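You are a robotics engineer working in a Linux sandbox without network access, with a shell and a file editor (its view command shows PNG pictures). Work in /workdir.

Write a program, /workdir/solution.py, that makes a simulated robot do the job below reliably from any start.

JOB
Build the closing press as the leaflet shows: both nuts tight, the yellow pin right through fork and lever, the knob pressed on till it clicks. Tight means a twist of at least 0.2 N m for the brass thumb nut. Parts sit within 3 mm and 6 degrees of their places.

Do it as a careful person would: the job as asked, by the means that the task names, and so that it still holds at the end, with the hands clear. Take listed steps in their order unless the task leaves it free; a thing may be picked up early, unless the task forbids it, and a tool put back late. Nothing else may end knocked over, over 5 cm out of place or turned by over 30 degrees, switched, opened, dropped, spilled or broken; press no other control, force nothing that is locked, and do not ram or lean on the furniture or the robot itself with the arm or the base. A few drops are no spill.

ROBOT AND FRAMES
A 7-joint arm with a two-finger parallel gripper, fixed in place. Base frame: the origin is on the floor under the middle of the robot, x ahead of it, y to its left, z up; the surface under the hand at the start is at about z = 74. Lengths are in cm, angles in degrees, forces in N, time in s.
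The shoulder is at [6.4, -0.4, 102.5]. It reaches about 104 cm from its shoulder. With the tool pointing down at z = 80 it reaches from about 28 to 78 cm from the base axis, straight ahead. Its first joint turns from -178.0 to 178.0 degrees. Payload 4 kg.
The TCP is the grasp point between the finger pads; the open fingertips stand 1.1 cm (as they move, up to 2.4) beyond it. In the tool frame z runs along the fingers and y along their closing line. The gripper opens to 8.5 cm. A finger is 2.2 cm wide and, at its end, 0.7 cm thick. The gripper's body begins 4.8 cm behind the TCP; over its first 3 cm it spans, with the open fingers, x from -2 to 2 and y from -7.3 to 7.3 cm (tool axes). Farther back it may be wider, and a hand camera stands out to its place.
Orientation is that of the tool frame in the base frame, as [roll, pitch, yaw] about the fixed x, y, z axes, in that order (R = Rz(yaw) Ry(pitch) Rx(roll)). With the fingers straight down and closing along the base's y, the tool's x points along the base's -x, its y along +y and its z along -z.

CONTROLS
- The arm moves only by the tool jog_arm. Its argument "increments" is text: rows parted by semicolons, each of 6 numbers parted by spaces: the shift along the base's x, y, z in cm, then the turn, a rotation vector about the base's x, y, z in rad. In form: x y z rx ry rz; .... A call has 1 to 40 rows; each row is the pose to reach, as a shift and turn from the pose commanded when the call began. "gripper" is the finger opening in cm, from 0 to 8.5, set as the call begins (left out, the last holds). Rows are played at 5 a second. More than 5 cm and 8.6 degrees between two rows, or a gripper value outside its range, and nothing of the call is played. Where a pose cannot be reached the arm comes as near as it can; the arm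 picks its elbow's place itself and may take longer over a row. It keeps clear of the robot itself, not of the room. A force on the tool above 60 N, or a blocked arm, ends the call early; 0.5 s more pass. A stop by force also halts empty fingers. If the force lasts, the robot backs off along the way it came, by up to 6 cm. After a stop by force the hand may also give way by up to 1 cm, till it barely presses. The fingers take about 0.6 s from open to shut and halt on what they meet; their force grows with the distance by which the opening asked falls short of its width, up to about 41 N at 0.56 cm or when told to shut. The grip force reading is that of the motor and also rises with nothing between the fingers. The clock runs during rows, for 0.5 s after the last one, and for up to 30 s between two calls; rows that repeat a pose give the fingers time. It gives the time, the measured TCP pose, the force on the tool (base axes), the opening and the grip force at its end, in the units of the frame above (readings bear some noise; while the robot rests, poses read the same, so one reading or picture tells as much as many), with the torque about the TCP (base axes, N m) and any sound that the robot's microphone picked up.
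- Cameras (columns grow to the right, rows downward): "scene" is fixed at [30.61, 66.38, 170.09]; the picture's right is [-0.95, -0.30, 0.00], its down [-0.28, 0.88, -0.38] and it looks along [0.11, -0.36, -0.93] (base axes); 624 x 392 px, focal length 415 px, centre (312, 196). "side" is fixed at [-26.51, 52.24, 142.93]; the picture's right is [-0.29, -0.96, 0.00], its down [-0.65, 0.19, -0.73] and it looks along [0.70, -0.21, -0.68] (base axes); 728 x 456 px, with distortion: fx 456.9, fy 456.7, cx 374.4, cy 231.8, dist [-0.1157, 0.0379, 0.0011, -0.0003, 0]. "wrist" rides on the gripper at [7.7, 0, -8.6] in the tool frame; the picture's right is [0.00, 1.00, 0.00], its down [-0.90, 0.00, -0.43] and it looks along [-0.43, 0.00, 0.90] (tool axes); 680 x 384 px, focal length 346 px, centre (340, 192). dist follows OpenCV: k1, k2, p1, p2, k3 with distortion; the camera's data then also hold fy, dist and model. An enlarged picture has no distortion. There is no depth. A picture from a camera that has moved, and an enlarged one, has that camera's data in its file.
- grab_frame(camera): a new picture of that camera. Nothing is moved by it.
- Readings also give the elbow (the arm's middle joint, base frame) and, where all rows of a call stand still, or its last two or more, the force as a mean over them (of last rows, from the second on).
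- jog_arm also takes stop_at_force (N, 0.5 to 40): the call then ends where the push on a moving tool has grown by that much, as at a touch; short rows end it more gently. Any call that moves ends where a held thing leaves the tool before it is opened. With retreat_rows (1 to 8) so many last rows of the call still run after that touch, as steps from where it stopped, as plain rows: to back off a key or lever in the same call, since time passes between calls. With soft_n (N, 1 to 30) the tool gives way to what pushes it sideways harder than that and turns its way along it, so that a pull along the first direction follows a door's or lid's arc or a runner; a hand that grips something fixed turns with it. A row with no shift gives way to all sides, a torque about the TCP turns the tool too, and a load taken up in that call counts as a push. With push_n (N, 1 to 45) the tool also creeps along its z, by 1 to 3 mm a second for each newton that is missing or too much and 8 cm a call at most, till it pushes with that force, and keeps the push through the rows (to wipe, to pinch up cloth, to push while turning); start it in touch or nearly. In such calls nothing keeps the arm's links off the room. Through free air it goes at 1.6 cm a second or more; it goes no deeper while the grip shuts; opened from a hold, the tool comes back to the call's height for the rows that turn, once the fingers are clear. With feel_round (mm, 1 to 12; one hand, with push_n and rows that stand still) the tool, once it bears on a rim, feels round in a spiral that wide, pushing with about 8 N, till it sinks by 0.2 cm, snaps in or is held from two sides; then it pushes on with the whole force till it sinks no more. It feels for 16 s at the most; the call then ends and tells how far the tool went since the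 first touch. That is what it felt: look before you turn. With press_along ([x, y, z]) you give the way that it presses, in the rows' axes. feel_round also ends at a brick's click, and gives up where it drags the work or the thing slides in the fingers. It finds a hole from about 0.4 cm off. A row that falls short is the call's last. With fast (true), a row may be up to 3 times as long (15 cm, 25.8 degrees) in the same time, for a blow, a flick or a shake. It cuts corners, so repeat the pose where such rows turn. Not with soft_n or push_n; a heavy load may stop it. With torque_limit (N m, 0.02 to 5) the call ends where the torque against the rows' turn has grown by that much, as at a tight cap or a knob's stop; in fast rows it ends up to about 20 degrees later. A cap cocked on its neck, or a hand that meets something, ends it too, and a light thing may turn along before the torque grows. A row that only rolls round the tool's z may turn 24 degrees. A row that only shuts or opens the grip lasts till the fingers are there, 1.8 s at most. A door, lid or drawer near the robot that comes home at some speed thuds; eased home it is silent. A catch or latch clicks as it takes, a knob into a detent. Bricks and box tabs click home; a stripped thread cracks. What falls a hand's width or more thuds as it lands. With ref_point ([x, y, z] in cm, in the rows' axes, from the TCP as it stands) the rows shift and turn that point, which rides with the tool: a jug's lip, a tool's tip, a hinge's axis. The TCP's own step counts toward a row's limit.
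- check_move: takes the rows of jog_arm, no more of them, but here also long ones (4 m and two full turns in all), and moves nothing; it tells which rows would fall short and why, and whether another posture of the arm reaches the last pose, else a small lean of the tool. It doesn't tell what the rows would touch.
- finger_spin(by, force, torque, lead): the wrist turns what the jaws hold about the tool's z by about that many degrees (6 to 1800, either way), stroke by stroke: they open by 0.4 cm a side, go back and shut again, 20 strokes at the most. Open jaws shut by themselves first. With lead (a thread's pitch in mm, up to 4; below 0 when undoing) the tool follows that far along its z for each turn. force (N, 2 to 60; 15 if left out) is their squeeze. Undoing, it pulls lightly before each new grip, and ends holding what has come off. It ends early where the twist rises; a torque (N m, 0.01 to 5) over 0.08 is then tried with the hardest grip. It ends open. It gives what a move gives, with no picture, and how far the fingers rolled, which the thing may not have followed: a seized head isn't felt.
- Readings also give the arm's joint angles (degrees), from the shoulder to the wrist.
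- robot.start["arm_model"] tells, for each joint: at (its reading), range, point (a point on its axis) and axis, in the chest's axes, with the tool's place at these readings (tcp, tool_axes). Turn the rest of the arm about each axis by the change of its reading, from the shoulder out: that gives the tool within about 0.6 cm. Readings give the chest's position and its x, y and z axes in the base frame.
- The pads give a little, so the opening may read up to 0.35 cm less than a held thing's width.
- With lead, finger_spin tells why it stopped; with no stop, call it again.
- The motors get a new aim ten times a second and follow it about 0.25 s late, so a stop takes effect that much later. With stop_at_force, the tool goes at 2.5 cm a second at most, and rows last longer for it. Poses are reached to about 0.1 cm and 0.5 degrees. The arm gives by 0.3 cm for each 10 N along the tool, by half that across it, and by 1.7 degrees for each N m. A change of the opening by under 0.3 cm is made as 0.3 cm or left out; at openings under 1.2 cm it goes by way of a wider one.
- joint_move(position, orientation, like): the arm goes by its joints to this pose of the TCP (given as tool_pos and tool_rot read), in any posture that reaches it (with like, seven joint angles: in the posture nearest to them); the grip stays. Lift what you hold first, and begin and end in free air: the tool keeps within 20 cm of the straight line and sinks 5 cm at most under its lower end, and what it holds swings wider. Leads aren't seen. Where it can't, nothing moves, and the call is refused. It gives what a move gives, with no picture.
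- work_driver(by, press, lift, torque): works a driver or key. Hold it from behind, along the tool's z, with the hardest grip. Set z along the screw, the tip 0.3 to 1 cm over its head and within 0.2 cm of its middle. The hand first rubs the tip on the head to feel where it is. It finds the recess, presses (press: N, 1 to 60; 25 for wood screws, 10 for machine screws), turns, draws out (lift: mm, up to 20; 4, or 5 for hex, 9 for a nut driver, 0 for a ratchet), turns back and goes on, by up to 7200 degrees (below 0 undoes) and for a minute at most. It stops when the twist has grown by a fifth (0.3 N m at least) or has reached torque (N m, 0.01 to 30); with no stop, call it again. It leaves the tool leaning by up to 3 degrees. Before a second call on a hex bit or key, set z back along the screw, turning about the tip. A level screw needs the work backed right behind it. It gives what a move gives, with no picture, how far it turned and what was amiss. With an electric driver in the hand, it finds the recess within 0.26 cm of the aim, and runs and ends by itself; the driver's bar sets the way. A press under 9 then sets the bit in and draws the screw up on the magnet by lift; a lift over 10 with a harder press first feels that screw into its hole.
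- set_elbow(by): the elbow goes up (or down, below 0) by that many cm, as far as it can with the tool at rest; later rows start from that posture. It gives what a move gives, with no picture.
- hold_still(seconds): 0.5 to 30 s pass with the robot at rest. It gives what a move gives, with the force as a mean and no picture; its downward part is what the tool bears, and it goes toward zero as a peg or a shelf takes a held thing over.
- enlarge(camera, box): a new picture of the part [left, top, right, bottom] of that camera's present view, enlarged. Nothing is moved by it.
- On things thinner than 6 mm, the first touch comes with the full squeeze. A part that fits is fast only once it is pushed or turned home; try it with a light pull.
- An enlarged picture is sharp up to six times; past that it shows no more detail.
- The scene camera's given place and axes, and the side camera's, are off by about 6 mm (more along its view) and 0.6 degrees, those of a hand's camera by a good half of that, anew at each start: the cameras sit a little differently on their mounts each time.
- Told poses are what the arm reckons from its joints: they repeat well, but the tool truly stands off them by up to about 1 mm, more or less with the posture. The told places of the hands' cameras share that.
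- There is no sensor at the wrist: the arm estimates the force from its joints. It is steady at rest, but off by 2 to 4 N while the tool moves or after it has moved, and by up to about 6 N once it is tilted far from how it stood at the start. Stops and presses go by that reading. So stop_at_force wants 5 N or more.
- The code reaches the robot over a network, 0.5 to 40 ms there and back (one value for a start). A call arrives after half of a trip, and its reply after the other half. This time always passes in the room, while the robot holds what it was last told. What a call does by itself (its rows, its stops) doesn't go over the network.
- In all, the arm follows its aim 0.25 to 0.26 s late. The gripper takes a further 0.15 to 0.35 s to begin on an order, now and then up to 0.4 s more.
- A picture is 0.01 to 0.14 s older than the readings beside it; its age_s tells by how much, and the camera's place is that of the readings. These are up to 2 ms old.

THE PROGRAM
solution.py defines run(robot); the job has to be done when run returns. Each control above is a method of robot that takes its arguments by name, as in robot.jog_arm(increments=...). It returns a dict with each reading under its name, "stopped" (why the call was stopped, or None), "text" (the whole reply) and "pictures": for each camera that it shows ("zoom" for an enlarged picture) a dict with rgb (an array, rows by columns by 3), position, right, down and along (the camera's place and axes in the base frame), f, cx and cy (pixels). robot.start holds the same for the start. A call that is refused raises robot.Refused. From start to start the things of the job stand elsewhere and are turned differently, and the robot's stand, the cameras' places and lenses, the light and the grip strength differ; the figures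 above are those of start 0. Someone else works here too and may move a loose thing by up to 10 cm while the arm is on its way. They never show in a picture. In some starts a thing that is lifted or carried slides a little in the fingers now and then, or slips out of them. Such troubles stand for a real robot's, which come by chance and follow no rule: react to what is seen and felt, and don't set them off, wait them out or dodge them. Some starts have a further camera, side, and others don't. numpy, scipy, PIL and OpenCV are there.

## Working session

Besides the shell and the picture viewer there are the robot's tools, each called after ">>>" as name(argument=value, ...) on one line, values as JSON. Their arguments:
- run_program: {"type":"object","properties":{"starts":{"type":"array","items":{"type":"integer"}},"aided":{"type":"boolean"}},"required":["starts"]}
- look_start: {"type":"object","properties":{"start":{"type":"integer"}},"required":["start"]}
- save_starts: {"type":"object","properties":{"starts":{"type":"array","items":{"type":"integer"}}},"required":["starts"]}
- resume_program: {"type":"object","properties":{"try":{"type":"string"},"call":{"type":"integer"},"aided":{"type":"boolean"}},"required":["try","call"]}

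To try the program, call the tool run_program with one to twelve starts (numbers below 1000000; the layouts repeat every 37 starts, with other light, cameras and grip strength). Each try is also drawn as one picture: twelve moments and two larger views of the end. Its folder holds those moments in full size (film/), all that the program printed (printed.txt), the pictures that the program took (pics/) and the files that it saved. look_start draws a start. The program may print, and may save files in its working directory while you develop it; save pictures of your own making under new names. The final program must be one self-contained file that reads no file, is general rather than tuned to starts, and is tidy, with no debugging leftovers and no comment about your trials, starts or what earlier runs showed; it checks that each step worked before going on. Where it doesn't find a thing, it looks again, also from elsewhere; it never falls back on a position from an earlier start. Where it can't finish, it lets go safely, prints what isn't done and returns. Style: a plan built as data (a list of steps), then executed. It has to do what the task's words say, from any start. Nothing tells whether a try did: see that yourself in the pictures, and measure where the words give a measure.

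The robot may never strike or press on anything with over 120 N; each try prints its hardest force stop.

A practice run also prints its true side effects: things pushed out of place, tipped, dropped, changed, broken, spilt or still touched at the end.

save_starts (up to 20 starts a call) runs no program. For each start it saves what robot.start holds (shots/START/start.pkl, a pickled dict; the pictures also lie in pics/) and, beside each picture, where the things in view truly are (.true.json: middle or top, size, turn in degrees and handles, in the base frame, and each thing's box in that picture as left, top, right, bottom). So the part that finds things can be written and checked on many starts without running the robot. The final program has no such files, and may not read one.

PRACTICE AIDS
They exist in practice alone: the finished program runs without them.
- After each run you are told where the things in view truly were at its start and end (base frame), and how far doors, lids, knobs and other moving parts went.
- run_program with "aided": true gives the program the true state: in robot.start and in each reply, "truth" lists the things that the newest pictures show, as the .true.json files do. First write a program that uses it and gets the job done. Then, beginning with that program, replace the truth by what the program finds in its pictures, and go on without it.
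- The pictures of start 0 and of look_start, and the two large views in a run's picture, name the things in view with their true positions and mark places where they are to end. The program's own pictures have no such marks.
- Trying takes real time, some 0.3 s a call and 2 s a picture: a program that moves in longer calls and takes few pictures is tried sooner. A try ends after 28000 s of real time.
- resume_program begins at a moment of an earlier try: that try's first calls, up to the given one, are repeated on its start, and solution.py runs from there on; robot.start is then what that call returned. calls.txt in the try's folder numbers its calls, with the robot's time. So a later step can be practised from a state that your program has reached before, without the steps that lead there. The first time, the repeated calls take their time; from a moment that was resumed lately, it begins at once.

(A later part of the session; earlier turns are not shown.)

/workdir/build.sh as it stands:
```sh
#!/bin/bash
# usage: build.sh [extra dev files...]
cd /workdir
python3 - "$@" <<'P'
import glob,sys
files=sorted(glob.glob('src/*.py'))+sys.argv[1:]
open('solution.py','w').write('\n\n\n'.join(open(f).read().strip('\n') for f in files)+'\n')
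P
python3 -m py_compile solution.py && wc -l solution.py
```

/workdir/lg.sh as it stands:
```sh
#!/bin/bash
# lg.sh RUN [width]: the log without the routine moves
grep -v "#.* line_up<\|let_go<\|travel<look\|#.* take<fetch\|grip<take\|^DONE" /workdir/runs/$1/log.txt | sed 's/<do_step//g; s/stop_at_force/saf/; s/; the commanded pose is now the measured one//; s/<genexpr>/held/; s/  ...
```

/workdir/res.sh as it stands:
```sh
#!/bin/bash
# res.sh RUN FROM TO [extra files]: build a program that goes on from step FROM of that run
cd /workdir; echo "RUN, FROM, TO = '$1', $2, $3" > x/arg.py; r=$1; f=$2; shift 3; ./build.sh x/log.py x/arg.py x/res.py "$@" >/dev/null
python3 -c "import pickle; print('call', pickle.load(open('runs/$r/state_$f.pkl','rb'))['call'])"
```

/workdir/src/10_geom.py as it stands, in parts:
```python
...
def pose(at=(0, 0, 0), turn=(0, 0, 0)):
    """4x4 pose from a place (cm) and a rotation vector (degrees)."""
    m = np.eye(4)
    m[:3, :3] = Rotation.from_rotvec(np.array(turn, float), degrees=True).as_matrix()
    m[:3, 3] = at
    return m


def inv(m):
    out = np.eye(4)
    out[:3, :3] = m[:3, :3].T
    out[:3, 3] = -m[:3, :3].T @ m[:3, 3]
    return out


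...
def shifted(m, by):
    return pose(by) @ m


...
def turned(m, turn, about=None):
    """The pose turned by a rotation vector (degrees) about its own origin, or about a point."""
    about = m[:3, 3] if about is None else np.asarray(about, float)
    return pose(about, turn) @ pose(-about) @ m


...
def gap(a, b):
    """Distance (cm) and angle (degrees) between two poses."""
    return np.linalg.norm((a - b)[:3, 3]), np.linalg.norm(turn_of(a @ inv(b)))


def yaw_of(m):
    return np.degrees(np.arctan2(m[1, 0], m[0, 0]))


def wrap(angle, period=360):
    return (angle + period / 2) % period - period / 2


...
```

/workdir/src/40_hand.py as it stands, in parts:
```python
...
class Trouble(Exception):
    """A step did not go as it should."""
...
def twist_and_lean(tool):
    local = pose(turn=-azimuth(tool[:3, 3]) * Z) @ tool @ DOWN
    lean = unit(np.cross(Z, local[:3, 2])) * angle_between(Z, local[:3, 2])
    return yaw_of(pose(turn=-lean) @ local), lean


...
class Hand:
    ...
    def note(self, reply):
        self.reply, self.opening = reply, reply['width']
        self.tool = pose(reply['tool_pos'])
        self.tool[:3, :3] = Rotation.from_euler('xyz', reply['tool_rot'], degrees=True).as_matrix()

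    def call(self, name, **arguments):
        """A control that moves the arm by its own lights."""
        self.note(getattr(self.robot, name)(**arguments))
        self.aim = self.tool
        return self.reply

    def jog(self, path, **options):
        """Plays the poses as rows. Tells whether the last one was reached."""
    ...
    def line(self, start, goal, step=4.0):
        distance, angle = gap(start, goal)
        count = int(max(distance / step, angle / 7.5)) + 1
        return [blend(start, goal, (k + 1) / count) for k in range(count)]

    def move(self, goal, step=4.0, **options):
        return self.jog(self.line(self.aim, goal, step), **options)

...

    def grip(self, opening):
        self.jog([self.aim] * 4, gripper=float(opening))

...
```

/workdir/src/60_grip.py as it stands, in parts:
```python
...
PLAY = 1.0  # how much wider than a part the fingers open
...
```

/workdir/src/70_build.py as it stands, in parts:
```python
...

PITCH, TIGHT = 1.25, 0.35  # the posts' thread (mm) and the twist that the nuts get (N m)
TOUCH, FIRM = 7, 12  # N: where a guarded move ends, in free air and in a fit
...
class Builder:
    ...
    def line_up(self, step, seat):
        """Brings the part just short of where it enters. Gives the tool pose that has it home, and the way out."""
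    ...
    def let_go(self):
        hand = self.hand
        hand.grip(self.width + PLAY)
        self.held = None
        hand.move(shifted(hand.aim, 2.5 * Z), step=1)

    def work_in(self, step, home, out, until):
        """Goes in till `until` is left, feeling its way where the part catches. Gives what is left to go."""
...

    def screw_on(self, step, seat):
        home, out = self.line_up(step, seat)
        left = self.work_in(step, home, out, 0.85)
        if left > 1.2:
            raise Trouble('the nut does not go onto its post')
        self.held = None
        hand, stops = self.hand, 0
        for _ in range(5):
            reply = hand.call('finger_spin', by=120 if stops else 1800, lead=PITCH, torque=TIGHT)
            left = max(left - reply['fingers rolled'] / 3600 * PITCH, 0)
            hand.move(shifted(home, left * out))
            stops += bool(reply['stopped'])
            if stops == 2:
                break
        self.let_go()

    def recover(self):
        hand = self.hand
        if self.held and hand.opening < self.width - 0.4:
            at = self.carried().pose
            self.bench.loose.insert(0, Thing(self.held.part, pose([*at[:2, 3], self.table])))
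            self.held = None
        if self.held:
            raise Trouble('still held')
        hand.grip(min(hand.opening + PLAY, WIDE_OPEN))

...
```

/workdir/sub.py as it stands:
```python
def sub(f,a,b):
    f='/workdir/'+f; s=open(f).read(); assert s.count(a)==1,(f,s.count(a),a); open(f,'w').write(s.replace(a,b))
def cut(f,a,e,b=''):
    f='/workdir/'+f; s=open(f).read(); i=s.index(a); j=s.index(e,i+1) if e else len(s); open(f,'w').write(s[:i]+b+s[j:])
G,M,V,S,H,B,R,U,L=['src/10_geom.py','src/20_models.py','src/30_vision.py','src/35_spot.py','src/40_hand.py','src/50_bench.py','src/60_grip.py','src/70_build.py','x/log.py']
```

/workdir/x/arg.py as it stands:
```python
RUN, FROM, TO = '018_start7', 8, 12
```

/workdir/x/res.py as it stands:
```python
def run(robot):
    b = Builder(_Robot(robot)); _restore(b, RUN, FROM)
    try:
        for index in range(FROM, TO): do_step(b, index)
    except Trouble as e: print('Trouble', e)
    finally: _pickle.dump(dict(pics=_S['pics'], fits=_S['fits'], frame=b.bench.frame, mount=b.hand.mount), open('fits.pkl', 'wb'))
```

View /workdir/v/leaf.png

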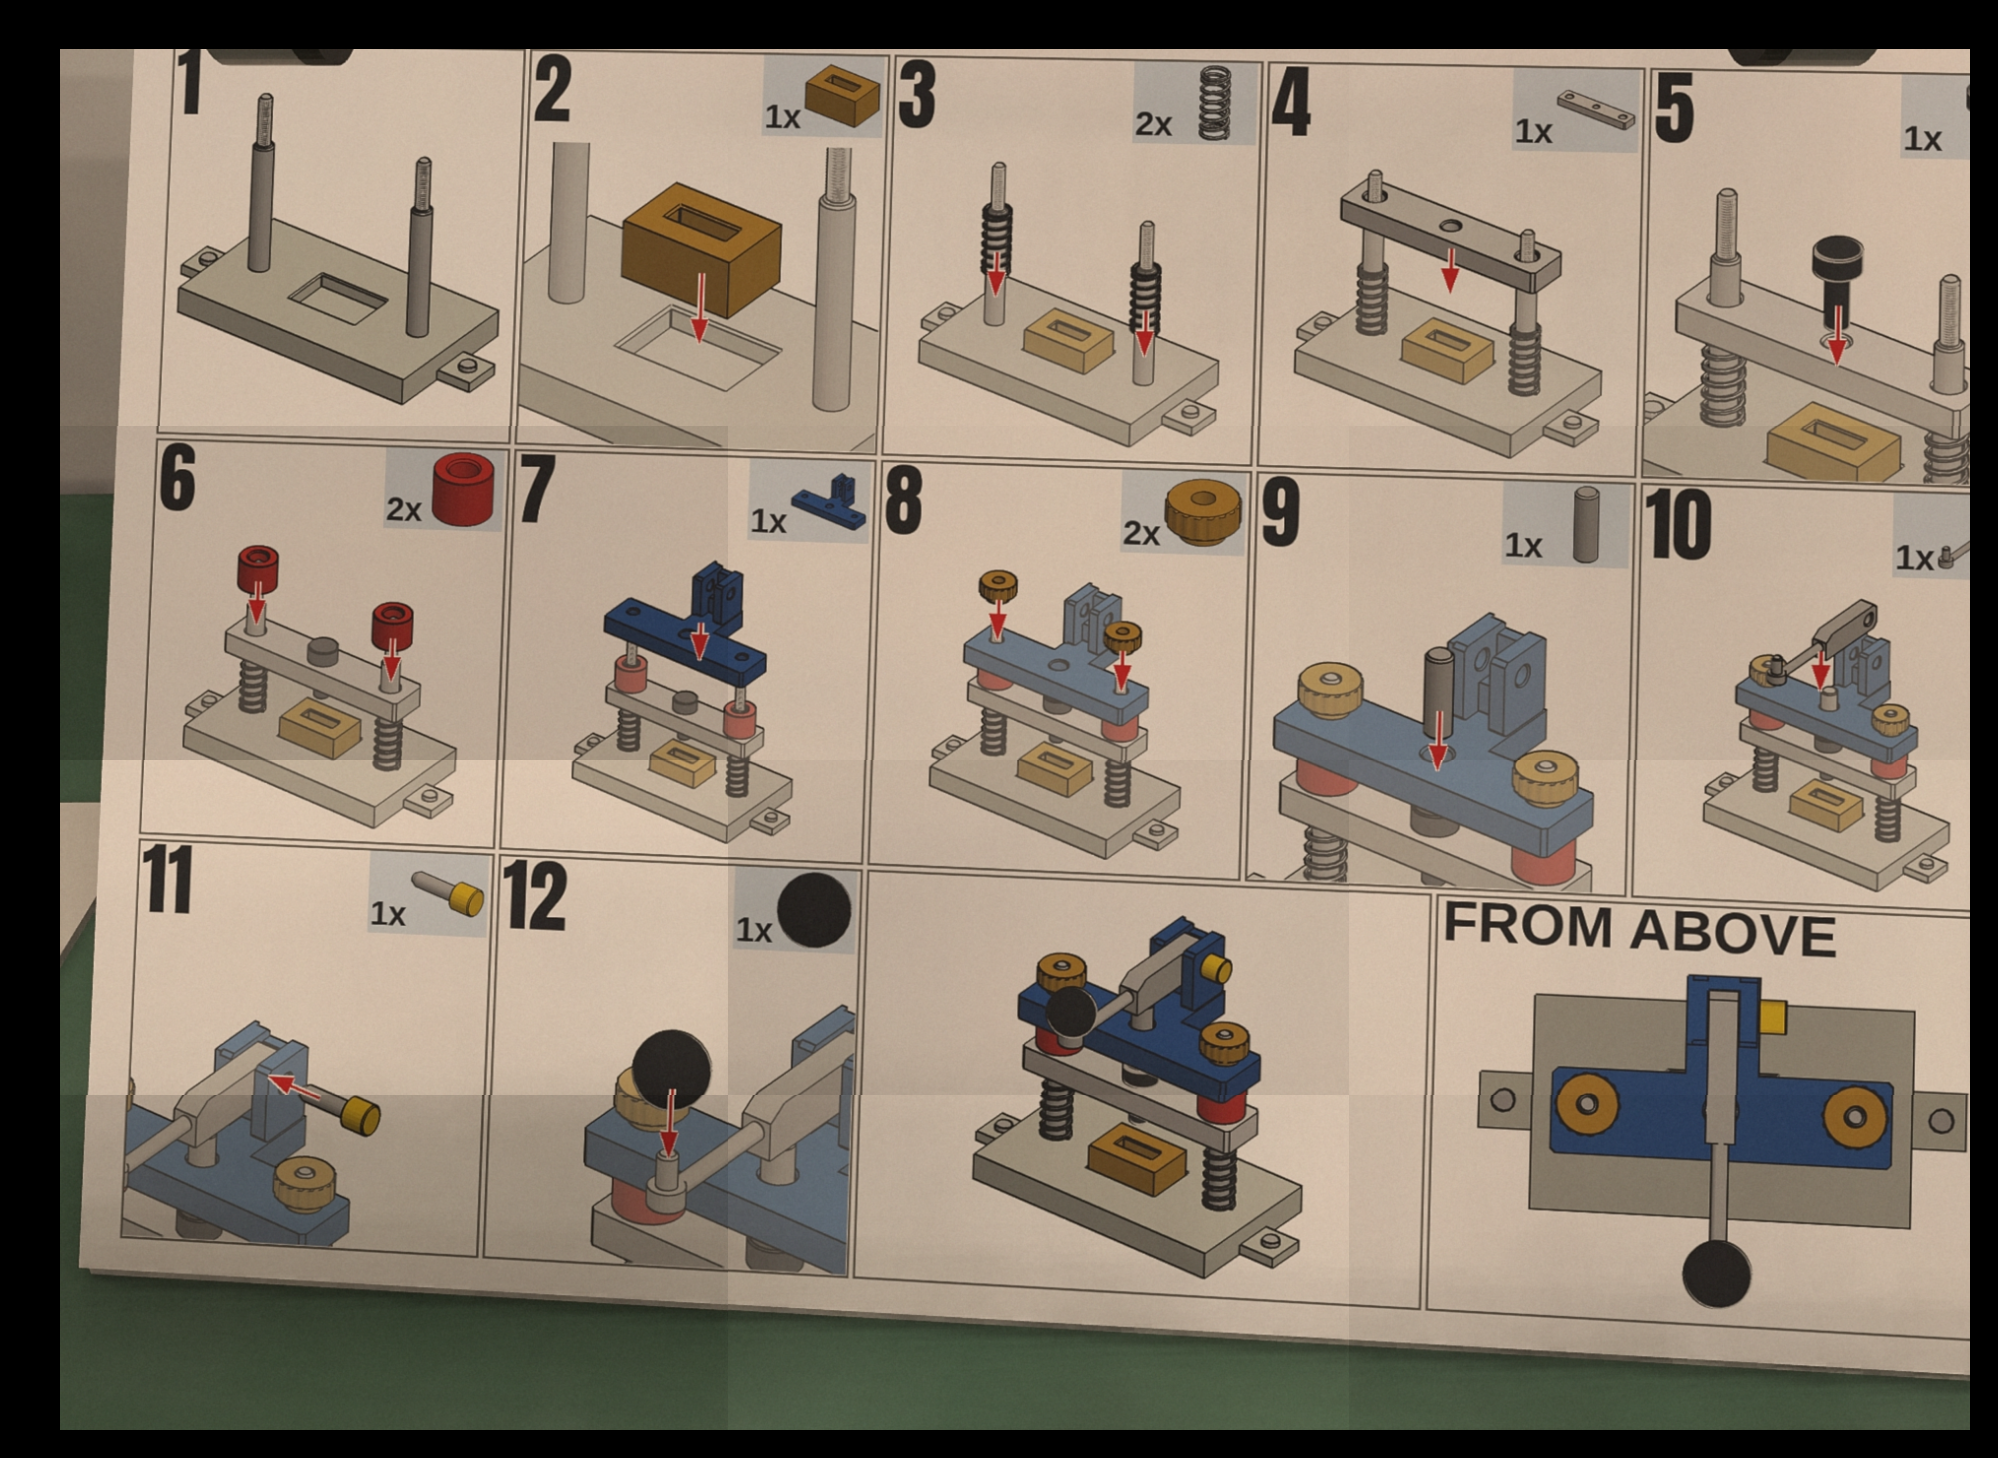

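```bash
cd /workdir && ./lg.sh 024_start7 260 | head -120
```

```text
STEP 8 left thumb nut call 264
 fit0 examine thumb nut score 0.96 n257 d[ 0.01 -0.05 -0.1 ] r[0. 0. 0.] truth-fit [ 0.07 0. -0.05] tilt 0 yaw 163.0
 grip cost 19 pick [-5. -0. 0.] place [-25. -0. 0.] r 68.032 10819 cpu 0.114
 fit1 take thumb nut score 0.89 n343 d[-0.04 -0.04 0. ] r[0. 0. 0.] truth-fit [ 0.11 0.04 -0.05] tilt 0 yaw 163.0
 fit2 held thumb nut score 0.85 n330 d[-0. -0.02 0. ] r[-0.1 0.1 -0. ] inhand err [ 0.08 0.09 -0.04] at [0.07 0.08 2. ] tilt 0
 fit3 held thumb nut score 0.85 n332 d[ 0. -0.02 -0. ] r[-0.7 0.4 0. ] inhand err [ 0.07 0.09 -0.03] at [0.07 0.08 2. ] tilt 0
 fit4 held thumb nut score 0.81 n330 d[ 0.01 -0. 0.01] r[0. 0. 0.] inhand err [0.02 0.07 0.01] at [0.03 0.05 2.06] tilt 0
 fit5 held thumb nut score 0.82 n332 d[-0.01 0. 0.04] r[-0.1 0.1 -0. ] inhand err [ 0.04 0.07 -0.02] at [0.03 0.05 2.06] tilt 0
 fit6 sight_host base score 0.90 n213 d[ 0.05 0.02 -0. ] r[0. 0. 0.] 
 #284 t490 advance<work_in<screw_on {'saf': 7} p[42.36, 50.96, 88.56] F[-0.7, -0.3, -0.7] w2.61 q3=13 q7=-18 
left 0.662
 #285 t552 finger_spin screw_on {'by': 1800, 'lead': 1.25, 'torque': 0.35} p[42.36, 50.98, 88.26] F[1.6, -1.1, 0.3] w3.99 q3=30 q7=-162 {'fingers rolled': 870.0, 'strokes': 6}
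 #286 t557 screw_on p[42.42, 51.02, 88.3] F[0.1, -0.5, -1.1] w3.99 q3=-4 q7=-26 
 #287 t619 finger_spin screw_on {'by': 1800, 'lead': 1.25, 'torque': 0.35} p[42.37, 50.94, 88.04] F[0.7, -1.2, -0.6] w3.99 q3=28 q7=-161 {'fingers rolled': 870.0, 'strokes': 6}
 #288 t624 screw_on p[42.43, 50.95, 87.89] F[-0.5, -0.7, -1.7] w3.99 q3=-6 q7=-27 
 #289 t678 finger_spin screw_on {'by': 1800, 'lead': 1.25, 'torque': 0.35} p[42.31, 51.01, 87.87] F[0.4, -1.1, -2.1] w3.99 q3=13 q7=-100 the twist at the wrist rose to the torque asked for {'fingers rolled': 470.0, 'strokes': 6}
 #290 t681 screw_on p[42.42, 50.93, 87.85] F[-0.9, -0.6, 0.1] w3.99 q3=-5 q7=-27 
 #291 t690 finger_spin screw_on {'by': 120, 'lead': 1.25, 'torque': 0.35} p[42.35, 50.93, 87.85] F[-0.1, -1.8, 0.0] w3.87 q3=21 q7=-134 {'fingers rolled': 120.0, 'strokes': 2}
 #292 t694 screw_on p[42.44, 50.94, 87.95] F[0.7, -0.6, -0.9] w3.87 q3=-5 q7=-27 
 #293 t704 finger_spin screw_on {'by': 120, 'lead': 1.25, 'torque': 0.35} p[42.31, 50.92, 87.87] F[0.9, -0.7, -1.0] w3.99 q3=21 q7=-134 {'fingers rolled': 120.0, 'strokes': 2}
 #294 t708 screw_on p[42.48, 50.97, 87.96] F[-0.7, -0.1, -0.3] w3.99 q3=-5 q7=-27 
 fit7 inspect base score 0.93 n344 d[-0.09 -0.04 -0.01] r[ 0. 0. -0.] 
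 fit8 inspect base score 0.96 n151 d[ 0.02 -0.13 -0.05] r[ 0. 0. -0.1] 
 fit9 inspect thumb nut score 0.85 n200 d[ 0.04 0. -0.05] r[-0.1 -0.4 0. ] truth-fit [ 0.01 -0.07 -0.1 ] tilt 0 yaw 100.0
STEP 9 right thumb nut call 301
 fit10 examine thumb nut score 0.90 n269 d[-0.01 0.03 -0.11] r[0. 0. 0.] truth-fit [ 0.05 0.01 -0.04] tilt 0 yaw -37.0
 grip cost 26 pick [83. -0. -0.] place [16. -0. -0.] r 52.514 10296 cpu 0.331
 fit11 take thumb nut score 0.84 n342 d[ 0.02 -0.06 0. ] r[0. 0. 0.] truth-fit [ 0.04 0.06 -0.04] tilt 0 yaw -37.0
 fit12 held thumb nut score 0.71 n330 d[-0.05 -0.01 -0. ] r[-0. 0.1 0. ] inhand err [ 0.04 0.06 -0.05] at [-0.01 0.05 1.99] tilt 1
 fit13 held thumb nut score 0.83 n307 d[-0.08 -0.02 0.05] r[ 1.1 0.5 -0. ] inhand err [ 0.07 0.08 -0.1 ] at [-0.01 0.05 1.99] tilt 1
 fit14 held thumb nut score 0.80 n309 d[0.01 0.01 0. ] r[-0. -0. -0.] inhand err [ 0.09 0.12 -0.08] at [0.02 0.09 2.01] tilt 0
 fit15 held thumb nut score 0.84 n322 d[ 0.03 0.01 -0.02] r[-0.4 -0.5 -0.1] inhand err [ 0.07 0.11 -0.05] at [0.02 0.09 2.01] tilt 0
 fit16 sight_host base score 0.91 n215 d[ 0.03 0.06 -0.01] r[0. 0. 0.] 
 #321 t746 advance<work_in<screw_on {'saf': 7} p[50.17, 43.27, 88.68] F[-0.5, -0.9, 0.4] w2.64 q3=5 q7=17 
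left 0.744
 #322 t810 finger_spin screw_on {'by': 1800, 'lead': 1.25, 'torque': 0.35} p[50.19, 43.23, 88.26] F[-0.1, 0.4, -0.8] w3.93 q3=34 q7=-170 {'fingers rolled': 920.0, 'strokes': 6}
 #323 t812 screw_on p[50.19, 43.31, 88.3] F[-0.5, -1.2, 0.5] w3.93 q3=103 q7=-175 {'out of reach, approached as far as the arm can': 'row 4 (row 4: joint 7 at its end (1 is at the shoulder); short by 0.0 cm and 3.0 degrees)'}
 #324 t830 finger_spin screw_on {'by': 1800, 'lead': 1.25, 'torque': 0.35} p[47.84, 42.54, 87.99] F[-0.2, -1.4, 0.7] w0.0 q3=79 q7=3 the grip shut on nothing {'fingers rolled': 0.0, 'strokes': 0}
 #325 t831 screw_on p[48.04, 42.17, 88.02] F[-25.7, -19.9, -0.5] w0.0 q3=73 q7=46 
 #326 t833 finger_spin screw_on {'by': 120, 'lead': 1.25, 'torque': 0.35} p[48.1, 41.82, 88.2] F[-2.1, -2.1, -1.4] w0.0 q3=73 q7=47 the jaws are shut, and hold nothing {'fingers rolled': 0.0, 'strokes': 0}
 #327 t834 screw_on p[47.94, 42.34, 88.25] F[-24.4, -21.4, 2.9] w0.0 q3=72 q7=44 
 fit17 inspect base score 0.81 n145 d[-0.13 0.03 -0.06] r[0. 0. 0.1] 
 fit18 inspect base score 0.83 n345 d[ 0.01 -0.07 0.02] r[ 0. 0. -0.] 
 fit19 inspect thumb nut score 0.83 n235 d[ 0.01 -0. 0.37] r[-0.6 0.4 -0. ] truth-fit [ 0.06 0.01 -0.02] tilt 0 yaw -17.0
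STEP 10 push rod into the bridge call 335
 fit20 examine push rod score 0.77 n216 d[ 0.06 0. -0.03] r[0. 0. 0.] truth-fit [ 0.1 -0.01 -0.12] tilt 0 yaw 8.0
 grip cost 37 pick [51. -0. -0.] place [-5. -0. 0.] r 70.156 12794 cpu 0.686
 fit21 take push rod score 0.89 n347 d[-0.01 0.03 0. ] r[0. 0. 0.] truth-fit [ 0.11 -0.03 -0.12] tilt 0 yaw 8.0
 fit22 held push rod score 0.72 n343 d[-0.01 -0.01 0. ] r[-0.9 -0.1 0. ] inhand err [-0.05 0.02 0.06] at [-0.05 0.03 3.2 ] tilt 1
 fit23 held push rod score 0.84 n351 d[ 0.03 -0.02 -0.07] r[-1.1 -1.4 -0. ] inhand err [-0.04 0.03 0.13] at [-0.05 0.03 3.2 ] tilt 1
 fit24 held push rod score 0.75 n329 d[-0.01 0.01 -0. ] r[-0.1 -0. -0. ] inhand err [-0.02 0.12 0.13] at [-0.04 0.14 3.2 ] tilt 1
 fit25 held push rod score 0.88 n329 d[-0.03 0.01 -0.01] r[-0.2 0.1 0. ] inhand err [0. 0.12 0.13] at [-0.04 0.14 3.2 ] tilt 1
 fit26 sight_host bridge score 0.91 n295 d[0.07 0.01 0. ] r[0. 0. 0.5] truth-fit [ 0.06 -0.03 -0.11] tilt 0 yaw -45.0
 #355 t882 advance<work_in<slide_in {'saf': 7} p[46.29, 47.02, 87.64] F[-0.1, -1.7, 3.2] w1.2 q3=4 q7=-1 
left 0.021
 fit27 inspect bridge score 0.85 n400 d[ 0. -0.02 -0.08] r[0. 0. 0.2] truth-fit [ 0.12 0. -0.02] tilt 0 yaw -45.0
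 fit28 inspect bridge score 0.88 n429 d[ 0.08 -0.13 -0.06] r[0. 0. 0.2] truth-fit [ 0.04 0.11 -0.04] tilt 0 yaw -45.0
 fit29 inspect push rod score 0.88 n125 d[-0.02 0.04 0.02] r[0.3 0.1 0. ] truth-fit [ 0.08 -0.02 -0.17] tilt 0 yaw -37.0
STEP 11 lever into the fork call 363
 fit30 examine lever score 0.88 n797 d[ 0.26 0.13 -0.01] r[ 0. 0. -3.] truth-fit [ 0.04 0. -0.04] tilt 0 yaw -132.0
 grip cost 23 pick [-112. 0. 0.] place [-4. -0. 0.] r 50.744 10485 cpu 0.019
 fit31 take lever score 0.91 n400 d[0.05 0.02 0. ] r[0. 0. 0.1] truth-fit [-0.01 -0.02 -0.04] tilt 0 yaw -132.0
 fit32 held lever score 0.94 n304 d[0.01 0. 0. ] r[ 0.2 0.3 -0.1] inhand err [-0.04 0.02 0.09] at [-1.88 0.03 1.49] tilt 0
 fit33 held lever score 0.94 n306 d[0.02 0. 0.01] r[ 0.5 0.5 -0.1] inhand err [-0.05 0.02 0.08] at [-1.88 0.03 1.49] tilt 0
 fit34 held lever score 0.88 n328 d[ 0. -0.02 0. ] r[-0. 0. -0.] inhand err [-0.05 0.09 0.13] at [-1.88 0.08 1.54] tilt 0
 fit35 held lever score 0.89 n330 d[ 0. -0.03 0.02] r[-0.6 0.5 -0. ] inhand err [-0.05 0.1 0.1 ] at [-1.88 0.08 1.54] tilt 0
 fit36 sight_host bridge score 0.94 n264 d[ 0.06 0.04 -0.04] r[0. 0. 0.4] truth-fit [ 0.07 -0.06 -0.06] tilt 0 yaw -45.0
 #384 t932 advance<work_in<slide_in {'saf': 7} p[46.77, 47.54, 89.29] F[-0.9, -1.1, 2.6] w1.2 q3=11 q7=1 
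left 0.081
 fit37 inspect bridge score 0.86 n316 d[-0.02 -0.04 -0.13] r[0. 0. 0.2] truth-fit [0.14 0.03 0.03] tilt 0 yaw -45.0
 fit38 inspect bridge score 0.88 n386 d[ 0.07 -0.07 -0.03] r[0. 0. 0.2] truth-fit [ 0.05 0.05 -0.07] tilt 0 yaw -45.0
 fit39 inspect lever score 0.90 n530 d[0.05 0.02 0.01] r[-0.2 -0.5 0.1] truth-fit [ 0.09 -0.02 -0.17] tilt 0 yaw -44.0
```

```bash
cd /workdir && python3 - <<'P'
from sub import *
cut(U,'    def screw_on(self, step, seat):','    def recover(self):','''    def screw_on(self, step, seat):
        home, out = self.line_up(step, seat)
        left = self.work_in(step, home, out, 0.85)
        if left > 1.2:
            raise Trouble('the nut does not go onto its post')
        self.held = None
        hand, stops = self.hand, 0
        for _ in range(8):
            reply = hand.call('finger_spin', by=720, lead=PITCH, torque=TIGHT)
            left = max(left - reply['fingers rolled'] / 3600 * PITCH, 0)
            hand.unwind(shifted(home, left * out))
            if reply['stopped'] and 'twist' not in reply['stopped']:
                raise Trouble(f"the nut would not turn ({reply['stopped']})")
            stops += bool(reply['stopped'])
            if stops == 2:
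                break
        self.let_go()

''')
sub(H,'''    def grip(self, opening):''','''    def unwind(self, goal):
        """Back to that pose after a spin, the way that the wrist came."""
        turn = (yaw_of(goal @ inv(self.aim)) + 45) % 360 - 45
        half_way = turned(goal, -turn / 2 * Z)
        self.jog(self.line(self.aim, half_way) + self.line(half_way, goal))

    def grip(self, opening):''')
P
./res.sh 018_start7 8 13
```

```text
call 264
```

>>> resume_program(try="018_start7", call=264, aided=true)

```text
start 7: the program ran to its end; ended at 808 s after 41 calls; force stops 0; side effects: none; picture: runs/025_start7/film.png
truly, at the start (base frame, cm): brass die middle [40.7, 34.3, 75.1], turned -128.0 degrees; ram bar middle [23.6, 38.2, 74.7], turned 138.0 degrees; black punch middle [46.0, 61.9, 75.9], turned 89.0 degrees; blue bridge middle [53.2, 25.0, 76.5], turned -42.0 degrees; push rod middle [60.5, 44.3, 75.9], turned 8.0 degrees; steel lever middle [22.1, 48.9, 75.4], turned -132.0 degrees; yellow pivot pin middle [65.7, 33.7, 74.6], turned 174.0 degrees; return spring middle [32.4, 39.6, 76.2], turned 95.0 degrees; red spacer middle [30.3, 46.9, 75.0], turned -11.0 degrees; return spring middle [42.6, 65.9, 76.2], turned -6.0 degrees; red spacer middle [34.0, 32.9, 75.0], turned -131.0 degrees; black ball knob middle [28.3, 58.3, 75.3], turned -63.0 degrees; brass thumb nut middle [34.3, 61.9, 74.7], turned 163.0 degrees; brass thumb nut middle [38.5, 41.3, 74.7], turned -37.0 degrees
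truly, at the end (base frame, cm): brass die middle [46.3, 47.1, 75.9], turned -45.0 degrees; ram bar middle [46.3, 47.0, 80.8], turned 135.0 degrees; black punch middle [46.3, 47.1, 80.6], turned 77.0 degrees; blue bridge middle [47.5, 48.3, 86.1], turned -45.0 degrees; push rod middle [60.5, 44.3, 75.9], turned 8.0 degrees; steel lever middle [22.1, 48.9, 75.4], turned -132.0 degrees; yellow pivot pin middle [65.7, 33.7, 74.6], turned 174.0 degrees; return spring middle [50.2, 43.1, 77.8], turned 78.0 degrees; red spacer middle [42.4, 51.0, 82.5], turned -27.0 degrees; return spring middle [42.4, 50.9, 77.8], turned -10.0 degrees; red spacer middle [50.2, 43.1, 82.5], turned -132.0 degrees; black ball knob middle [28.3, 58.3, 75.3], turned -63.0 degrees; brass thumb nut middle [42.4, 50.9, 85.7], turned 49.0 degrees; brass thumb nut middle [38.5, 41.3, 74.7], turned -37.0 degrees; pin rack middle [61.2, 36.4, 75.1], turned -45.0 degrees; leaflet middle [67.9, 62.2, 87.3], turned -52.0 degrees
Trouble gave up
```

```bash
cd /workdir && ./lg.sh 025_start7 260 | head -120
```

```text
STEP 8 left thumb nut call 264
 fit0 examine thumb nut score 0.95 n257 d[-0.01 -0.05 -0.08] r[0. 0. 0.] truth-fit [ 0.09 -0.01 -0.07] tilt 0 yaw 163.0
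 grip cost 19 pick [-5. -0. 0.] place [-25. -0. 0.] r 68.032 10834 cpu 0.098
 fit1 take thumb nut score 0.87 n343 d[-0.01 -0.03 0. ] r[0. 0. 0.] truth-fit [ 0.09 0.02 -0.07] tilt 0 yaw 163.0
 fit2 held thumb nut score 0.85 n331 d[ 0. -0.01 0. ] r[-0. 0.1 -0. ] inhand err [ 0.06 0.05 -0.02] at [0.07 0.04 2.02] tilt 0
 fit3 held thumb nut score 0.86 n331 d[-0. -0.02 0.02] r[ 0.1 0.2 -0. ] inhand err [ 0.07 0.06 -0.04] at [0.07 0.04 2.02] tilt 0
 fit4 held thumb nut score 0.83 n333 d[0.01 0. 0.01] r[0. 0. 0.] inhand err [0.06 0.02 0.01] at [0.07 0.01 2.06] tilt 0
 fit5 held thumb nut score 0.82 n335 d[-0.02 0.01 0.04] r[0.4 0.1 0. ] inhand err [ 0.08 0.02 -0.02] at [0.07 0.01 2.06] tilt 0
 fit6 sight_host base score 0.90 n212 d[0.05 0.02 0. ] r[0. 0. 0.] 
 #284 t490 advance<work_in<screw_on {'saf': 7} p[42.36, 50.96, 88.68] F[0.4, -0.9, -0.5] w2.64 q3=13 q7=-18 
left 0.778
 #285 t548 finger_spin screw_on {'by': 720, 'lead': 1.25, 'torque': 0.35} p[42.36, 50.97, 88.37] F[0.5, -0.5, -1.4] w3.93 q3=-0 q7=-24 {'fingers rolled': 720.0, 'strokes': 6}
 #286 t549 unwind<screw_on p[42.33, 50.95, 88.45] F[0.2, 0.4, -0.2] w3.93 q3=-0 q7=-25 
 #287 t609 finger_spin screw_on {'by': 720, 'lead': 1.25, 'torque': 0.35} p[42.33, 50.94, 88.2] F[-0.8, -0.5, -0.7] w3.93 q3=-4 q7=-26 {'fingers rolled': 720.0, 'strokes': 6}
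 #288 t610 unwind<screw_on p[42.4, 51.0, 88.08] F[-0.1, -1.0, -1.4] w3.93 q3=-4 q7=-26 
 #289 t670 finger_spin screw_on {'by': 720, 'lead': 1.25, 'torque': 0.35} p[42.33, 50.93, 87.91] F[-0.7, -1.2, -1.3] w3.93 q3=-5 q7=-27 {'fingers rolled': 720.0, 'strokes': 6}
 #290 t671 unwind<screw_on p[42.49, 50.96, 87.88] F[0.3, -0.5, -0.1] w3.93 q3=-5 q7=-26 
 #291 t740 finger_spin screw_on {'by': 720, 'lead': 1.25, 'torque': 0.35} p[42.3, 50.93, 87.82] F[0.6, -1.2, -0.3] w3.93 q3=-7 q7=-20 the twist at the wrist rose to the torque asked for {'fingers rolled': 441.0, 'strokes': 8}
 #292 t741 unwind<screw_on p[42.42, 50.94, 87.9] F[0.4, -1.3, -0.9] w3.87 q3=-5 q7=-27 
 #293 t789 finger_spin screw_on {'by': 720, 'lead': 1.25, 'torque': 0.35} p[42.38, 50.97, 87.93] F[0.4, -0.5, -0.7] w4.05 q3=-16 q7=18 the twist at the wrist rose to the torque asked for {'fingers rolled': 247.0, 'strokes': 6}
 #294 t794 unwind<screw_on p[42.43, 50.98, 87.9] F[0.4, -0.5, 0.2] w4.05 q3=-48 q7=167 
 #295 t796 unwind<screw_on p[42.38, 50.95, 87.81] F[-0.1, -0.8, 0.4] w4.05 q3=-106 q7=176 {'out of reach, approached as far as the arm can': 'row 4 (row 4: joint 7 at its end (1 is at the shoulder); short by 0.0 cm and 7.0 degrees)'}
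TROUBLE the arm did not get through (out of reach)
 #299 t802 grip<recover {'gripper': 8.5} p[42.49, 50.73, 89.6] F[-1.0, -1.5, 1.6] w8.52 q3=-104 q7=175 
TROUBLE the arm did not get through (out of reach)
 #301 t804 grip<recover {'gripper': 8.5} p[42.5, 50.63, 90.33] F[-0.9, -1.6, -1.2] w8.49 q3=-105 q7=175 
TROUBLE the arm did not get through (out of reach)
 #303 t806 grip<recover {'gripper': 8.5} p[42.54, 50.55, 91.1] F[-0.6, -2.5, -1.6] w8.49 q3=-105 q7=176 
TROUBLE the arm did not get through (out of reach)
 #305 t808 grip<recover {'gripper': 8.5} p[42.6, 50.45, 91.77] F[-0.6, -0.7, -0.9] w8.49 q3=-105 q7=175 
TROUBLE gave up
```

```bash
cd /workdir && cat x/t4.py x/t5.py x/t6.py; grep -n "moment\|torque" runs/02[0-3]*/log.txt runs/019*/log.txt | cut -c1-260 | head -50
```

```text
def note(*a): pass
def run(robot):
    h=Hand(robot); a0=h.aim
    def show(tag): print(tag,np.round((h.tool-a0)[:3,3],2),np.round(turn_of(h.tool@inv(a0)),1),h.reply['wrist_force'],h.reply['time_s'],(h.reply['stopped'] or '')[:150])
    def rows(n): return '; '.join(['0 0 0 0 0 0']*n)
    h.move(shifted(a0,-2*Z),step=0.3,stop_at_force=15); show('F15')
    h.move(shifted(a0,0.6*Z),step=0.5); show('back')
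    h.call('jog_arm',increments=rows(8),push_n=10,soft_n=3,press_along=[0,0,-1]); show('push')
    h.call('jog_arm',increments=rows(8),push_n=10,soft_n=3,press_along=[0,0,-1]); show('push')
    h.move(shifted(h.aim,-2*Z),step=0.4,soft_n=3); show('soft')
    print(h.reply['text'][:100])
def run(robot):
    b = Builder(_Robot(robot)); _restore(b, '019_start7', 'nut'); h = b.hand; h.aim = h.tool; _S['calls'] = 293
    def nut():
        h.close_up(body_of(b.carried()).skin())
        t = min((t for t in _S['truth'] if t['name'] == 'brass thumb nut'), key=lambda t: np.linalg.norm(t['centre'] - h.tool[:3, 3]))
        return t['yaw']
    h.move(shifted(h.aim, -0.05 * Z))
    h.grip(0)
    print(h.reply['moment'], h.reply['wrist_force'], h.opening, nut())
    for k in range(20):
        h.move(h.aim @ pose(turn=7 * Z))
        print(7 * k + 7, h.reply['moment'][2], np.round(h.reply['wrist_force']), h.opening, nut(), h.reply.get('heard') or '', h.reply['stopped'] or '')
def run(robot):
    h = Hand(robot); h.ceiling = 97
    def show(tag): r = h.reply; print(tag, r['tool_pos'], np.round(r['joint angles']), r['elbow'], (r['stopped'] or '')[:60])
    def at(az, r, z): return SHOULDER_AT * (X + Y) + apply(pose(turn=az * Z), [r, 0, z])
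    for az, r, z, tw, ln in ((70, 48, 99, 0, 0), (85, 48, 99, 90, 0), (98, 48, 99, 90, 0), (98, 48, 99, 0, 0), (98, 48, 99, -95, 0), (98, 48, 84, -95, 0), (98, 60, 84, 0, 0), (98, 40, 99, 0, -30), (60, 50, 99, 0, 0)):
        try: h.travel(tool_pose(at(az, r, z), tw, ln * X))
        except Trouble: pass
        show((az, r, z, tw, ln))
runs/022_start7/log.txt:1:  #292 t674 finger_spin <module><_run_code<_run_module_as_main {'by': 720, 'lead': 1.25, 'torque': 0.35} p[42.29, 50.98, 87.66] F[0.8, -0.8, -0.4] w3.93 q3=-7 q7=-16  {'fingers rolled': 720.0, 'strokes': 6}
runs/022_start7/log.txt:5:  #294 t702 finger_spin <module><_run_code<_run_module_as_main {'by': 720, 'lead': 1.25, 'torque': 0.35} p[42.3, 51.02, 87.46] F[-0.6, 0.0, -0.9] w3.99 q3=13 q7=-95 the twist at the wrist rose to the torque asked for {'fingers rolled'
runs/022_start7/log.txt:8:stopped: the twist at the wrist rose to the torque asked for [-0.11, -0.14, -0.02]
runs/022_start7/log.txt:10:  #296 t758 finger_spin <module><_run_code<_run_module_as_main {'by': 360, 'lead': 1.25, 'torque': 0.35} p[42.35, 50.98, 87.46] F[0.1, -0.1, 0.1] w4.08 q3=-4 q7=-29 the twist at the wrist rose to the torque asked for {'fingers rolled
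runs/022_start7/log.txt:13:stopped: the twist at the wrist rose to the torque asked for [0.04, 0.01, -0.04]
runs/022_start7/log.txt:15:  #298 t765 finger_spin <module><_run_code<_run_module_as_main {'by': 60, 'lead': 1.25, 'torque': 0.35} p[42.34, 50.98, 87.46] F[0.5, -0.4, -1.3] w3.99 q3=10 q7=-83  {'fingers rolled': 60.0, 'strokes': 1}
runs/019_start7/log.txt:19:  #286 t521 finger_spin <module><_run_code<_run_module_as_main {'by': 360, 'lead': 1.25, 'torque': 0.35} p[42.29, 50.93, 88.44] F[0.8, -0.8, -1.0] w3.99 q3=2 q7=-10  {'fingers rolled': 360.0, 'strokes': 4}
runs/019_start7/log.txt:24:  #288 t554 finger_spin <module><_run_code<_run_module_as_main {'by': 360, 'lead': 1.25, 'torque': 0.35} p[42.37, 50.98, 88.33] F[0.4, -0.2, -0.7] w3.93 q3=-3 q7=-12  {'fingers rolled': 360.0, 'strokes': 4}
runs/019_start7/log.txt:29:  #290 t614 finger_spin <module><_run_code<_run_module_as_main {'by': 720, 'lead': 1.25, 'torque': 0.35} p[42.33, 51.0, 88.02] F[0.3, -0.7, -0.9] w3.93 q3=-6 q7=-14  {'fingers rolled': 720.0, 'strokes': 6}
```

```bash
cd /workdir && python3 - <<'P'
from sub import *
cut(U,'    def screw_on(self, step, seat):','    def recover(self):','''    def screw_on(self, step, seat):
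        home, out = self.line_up(step, seat)
        left = self.work_in(step, home, out, 0.85)
        if left > 1.2:
            raise Trouble('the nut does not go onto its post')
        self.held = None
        hand = self.hand
        for _ in range(8):
            reply = hand.call('finger_spin', by=720, lead=PITCH, torque=TIGHTEN_TO)
            left = max(left - reply['fingers rolled'] / 3600 * PITCH, 0)
            hand.unwind(shifted(home, left * out))
            if reply['stopped'] and 'twist' not in reply['stopped']:
                raise Trouble(f"the nut would not turn ({reply['stopped']})")
            if (reply['stopped'] or not left) and self.last_twist() > TIGHT:
                return self.let_go()
        raise Trouble('the nut does not come tight')

    def last_twist(self):
        """Tightens the nut between the open fingers by one slow stroke. Gives the twist (N m) that it took."""
        hand, start = self.hand, self.hand.aim
        hand.grip(0)
        slack = hand.reply['moment'][2]
        hand.jog([start @ pose(turn=angle * Z) for angle in range(3, 46, 3)], torque_limit=TIGHTEN_TO + 0.1)
        twist = hand.reply['moment'][2] - slack
        note('twist', slack, twist, gap(hand.tool, start)[1])
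        hand.grip(self.width + PLAY)
        hand.move(start)
        return twist

''')
sub(U,"PITCH, TIGHT = 1.25, 0.35  # the posts' thread (mm) and the twist that the nuts get (N m)","PITCH = 1.25  # mm, the posts' thread\nTIGHT, TIGHTEN_TO = 0.24, 0.3  # N m: the least twist that a nut has to take, and the twist aimed at")
sub(H,"""        turn = (yaw_of(goal @ inv(self.aim)) + 45) % 360 - 45
        half_way = turned(goal, -turn / 2 * Z)
""","""        rough = twist_and_lean(goal)[0] - self.reply['joint angles'][6]
        half_way = turned(goal, -(rough + wrap(yaw_of(goal @ inv(self.aim)) - rough)) / 2 * Z)
""")
P
./res.sh 018_start7 8 13
```

```text
call 264
```

>>> resume_program(try="018_start7", call=264, aided=true)

```text
start 7: the program ran to its end; ended at 1073 s after 163 calls; force stops 0; side effects: none; picture: runs/026_start7/film.png
truly, at the start (base frame, cm): brass die middle [40.7, 34.3, 75.1], turned -128.0 degrees; ram bar middle [23.6, 38.2, 74.7], turned 138.0 degrees; black punch middle [46.0, 61.9, 75.9], turned 89.0 degrees; blue bridge middle [53.2, 25.0, 76.5], turned -42.0 degrees; push rod middle [60.5, 44.3, 75.9], turned 8.0 degrees; steel lever middle [22.1, 48.9, 75.4], turned -132.0 degrees; yellow pivot pin middle [65.7, 33.7, 74.6], turned 174.0 degrees; return spring middle [32.4, 39.6, 76.2], turned 95.0 degrees; red spacer middle [30.3, 46.9, 75.0], turned -11.0 degrees; return spring middle [42.6, 65.9, 76.2], turned -6.0 degrees; red spacer middle [34.0, 32.9, 75.0], turned -131.0 degrees; black ball knob middle [28.3, 58.3, 75.3], turned -63.0 degrees; brass thumb nut middle [34.3, 61.9, 74.7], turned 163.0 degrees; brass thumb nut middle [38.5, 41.3, 74.7], turned -37.0 degrees
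truly, at the end (base frame, cm): brass die middle [46.3, 47.1, 75.9], turned -45.0 degrees; ram bar middle [46.3, 47.0, 80.8], turned 135.0 degrees; blue bridge middle [47.5, 48.3, 86.1], turned -45.0 degrees; push rod middle [46.3, 47.1, 84.4], turned -38.0 degrees; steel lever middle [45.3, 46.2, 87.7], turned -45.0 degrees; yellow pivot pin middle [65.7, 33.7, 74.6], turned 174.0 degrees; red spacer middle [42.4, 51.0, 82.5], turned -27.0 degrees; return spring middle [42.4, 50.9, 77.8], turned -10.0 degrees; black ball knob middle [28.3, 58.3, 75.3], turned -63.0 degrees; brass thumb nut middle [42.4, 50.9, 85.7], turned 103.0 degrees; brass thumb nut middle [50.2, 43.2, 85.7], turned 86.0 degrees; pin rack middle [61.2, 36.4, 75.1], turned -45.0 degrees; leaflet middle [67.9, 62.2, 87.3], turned -52.0 degrees
Trouble gave up
```

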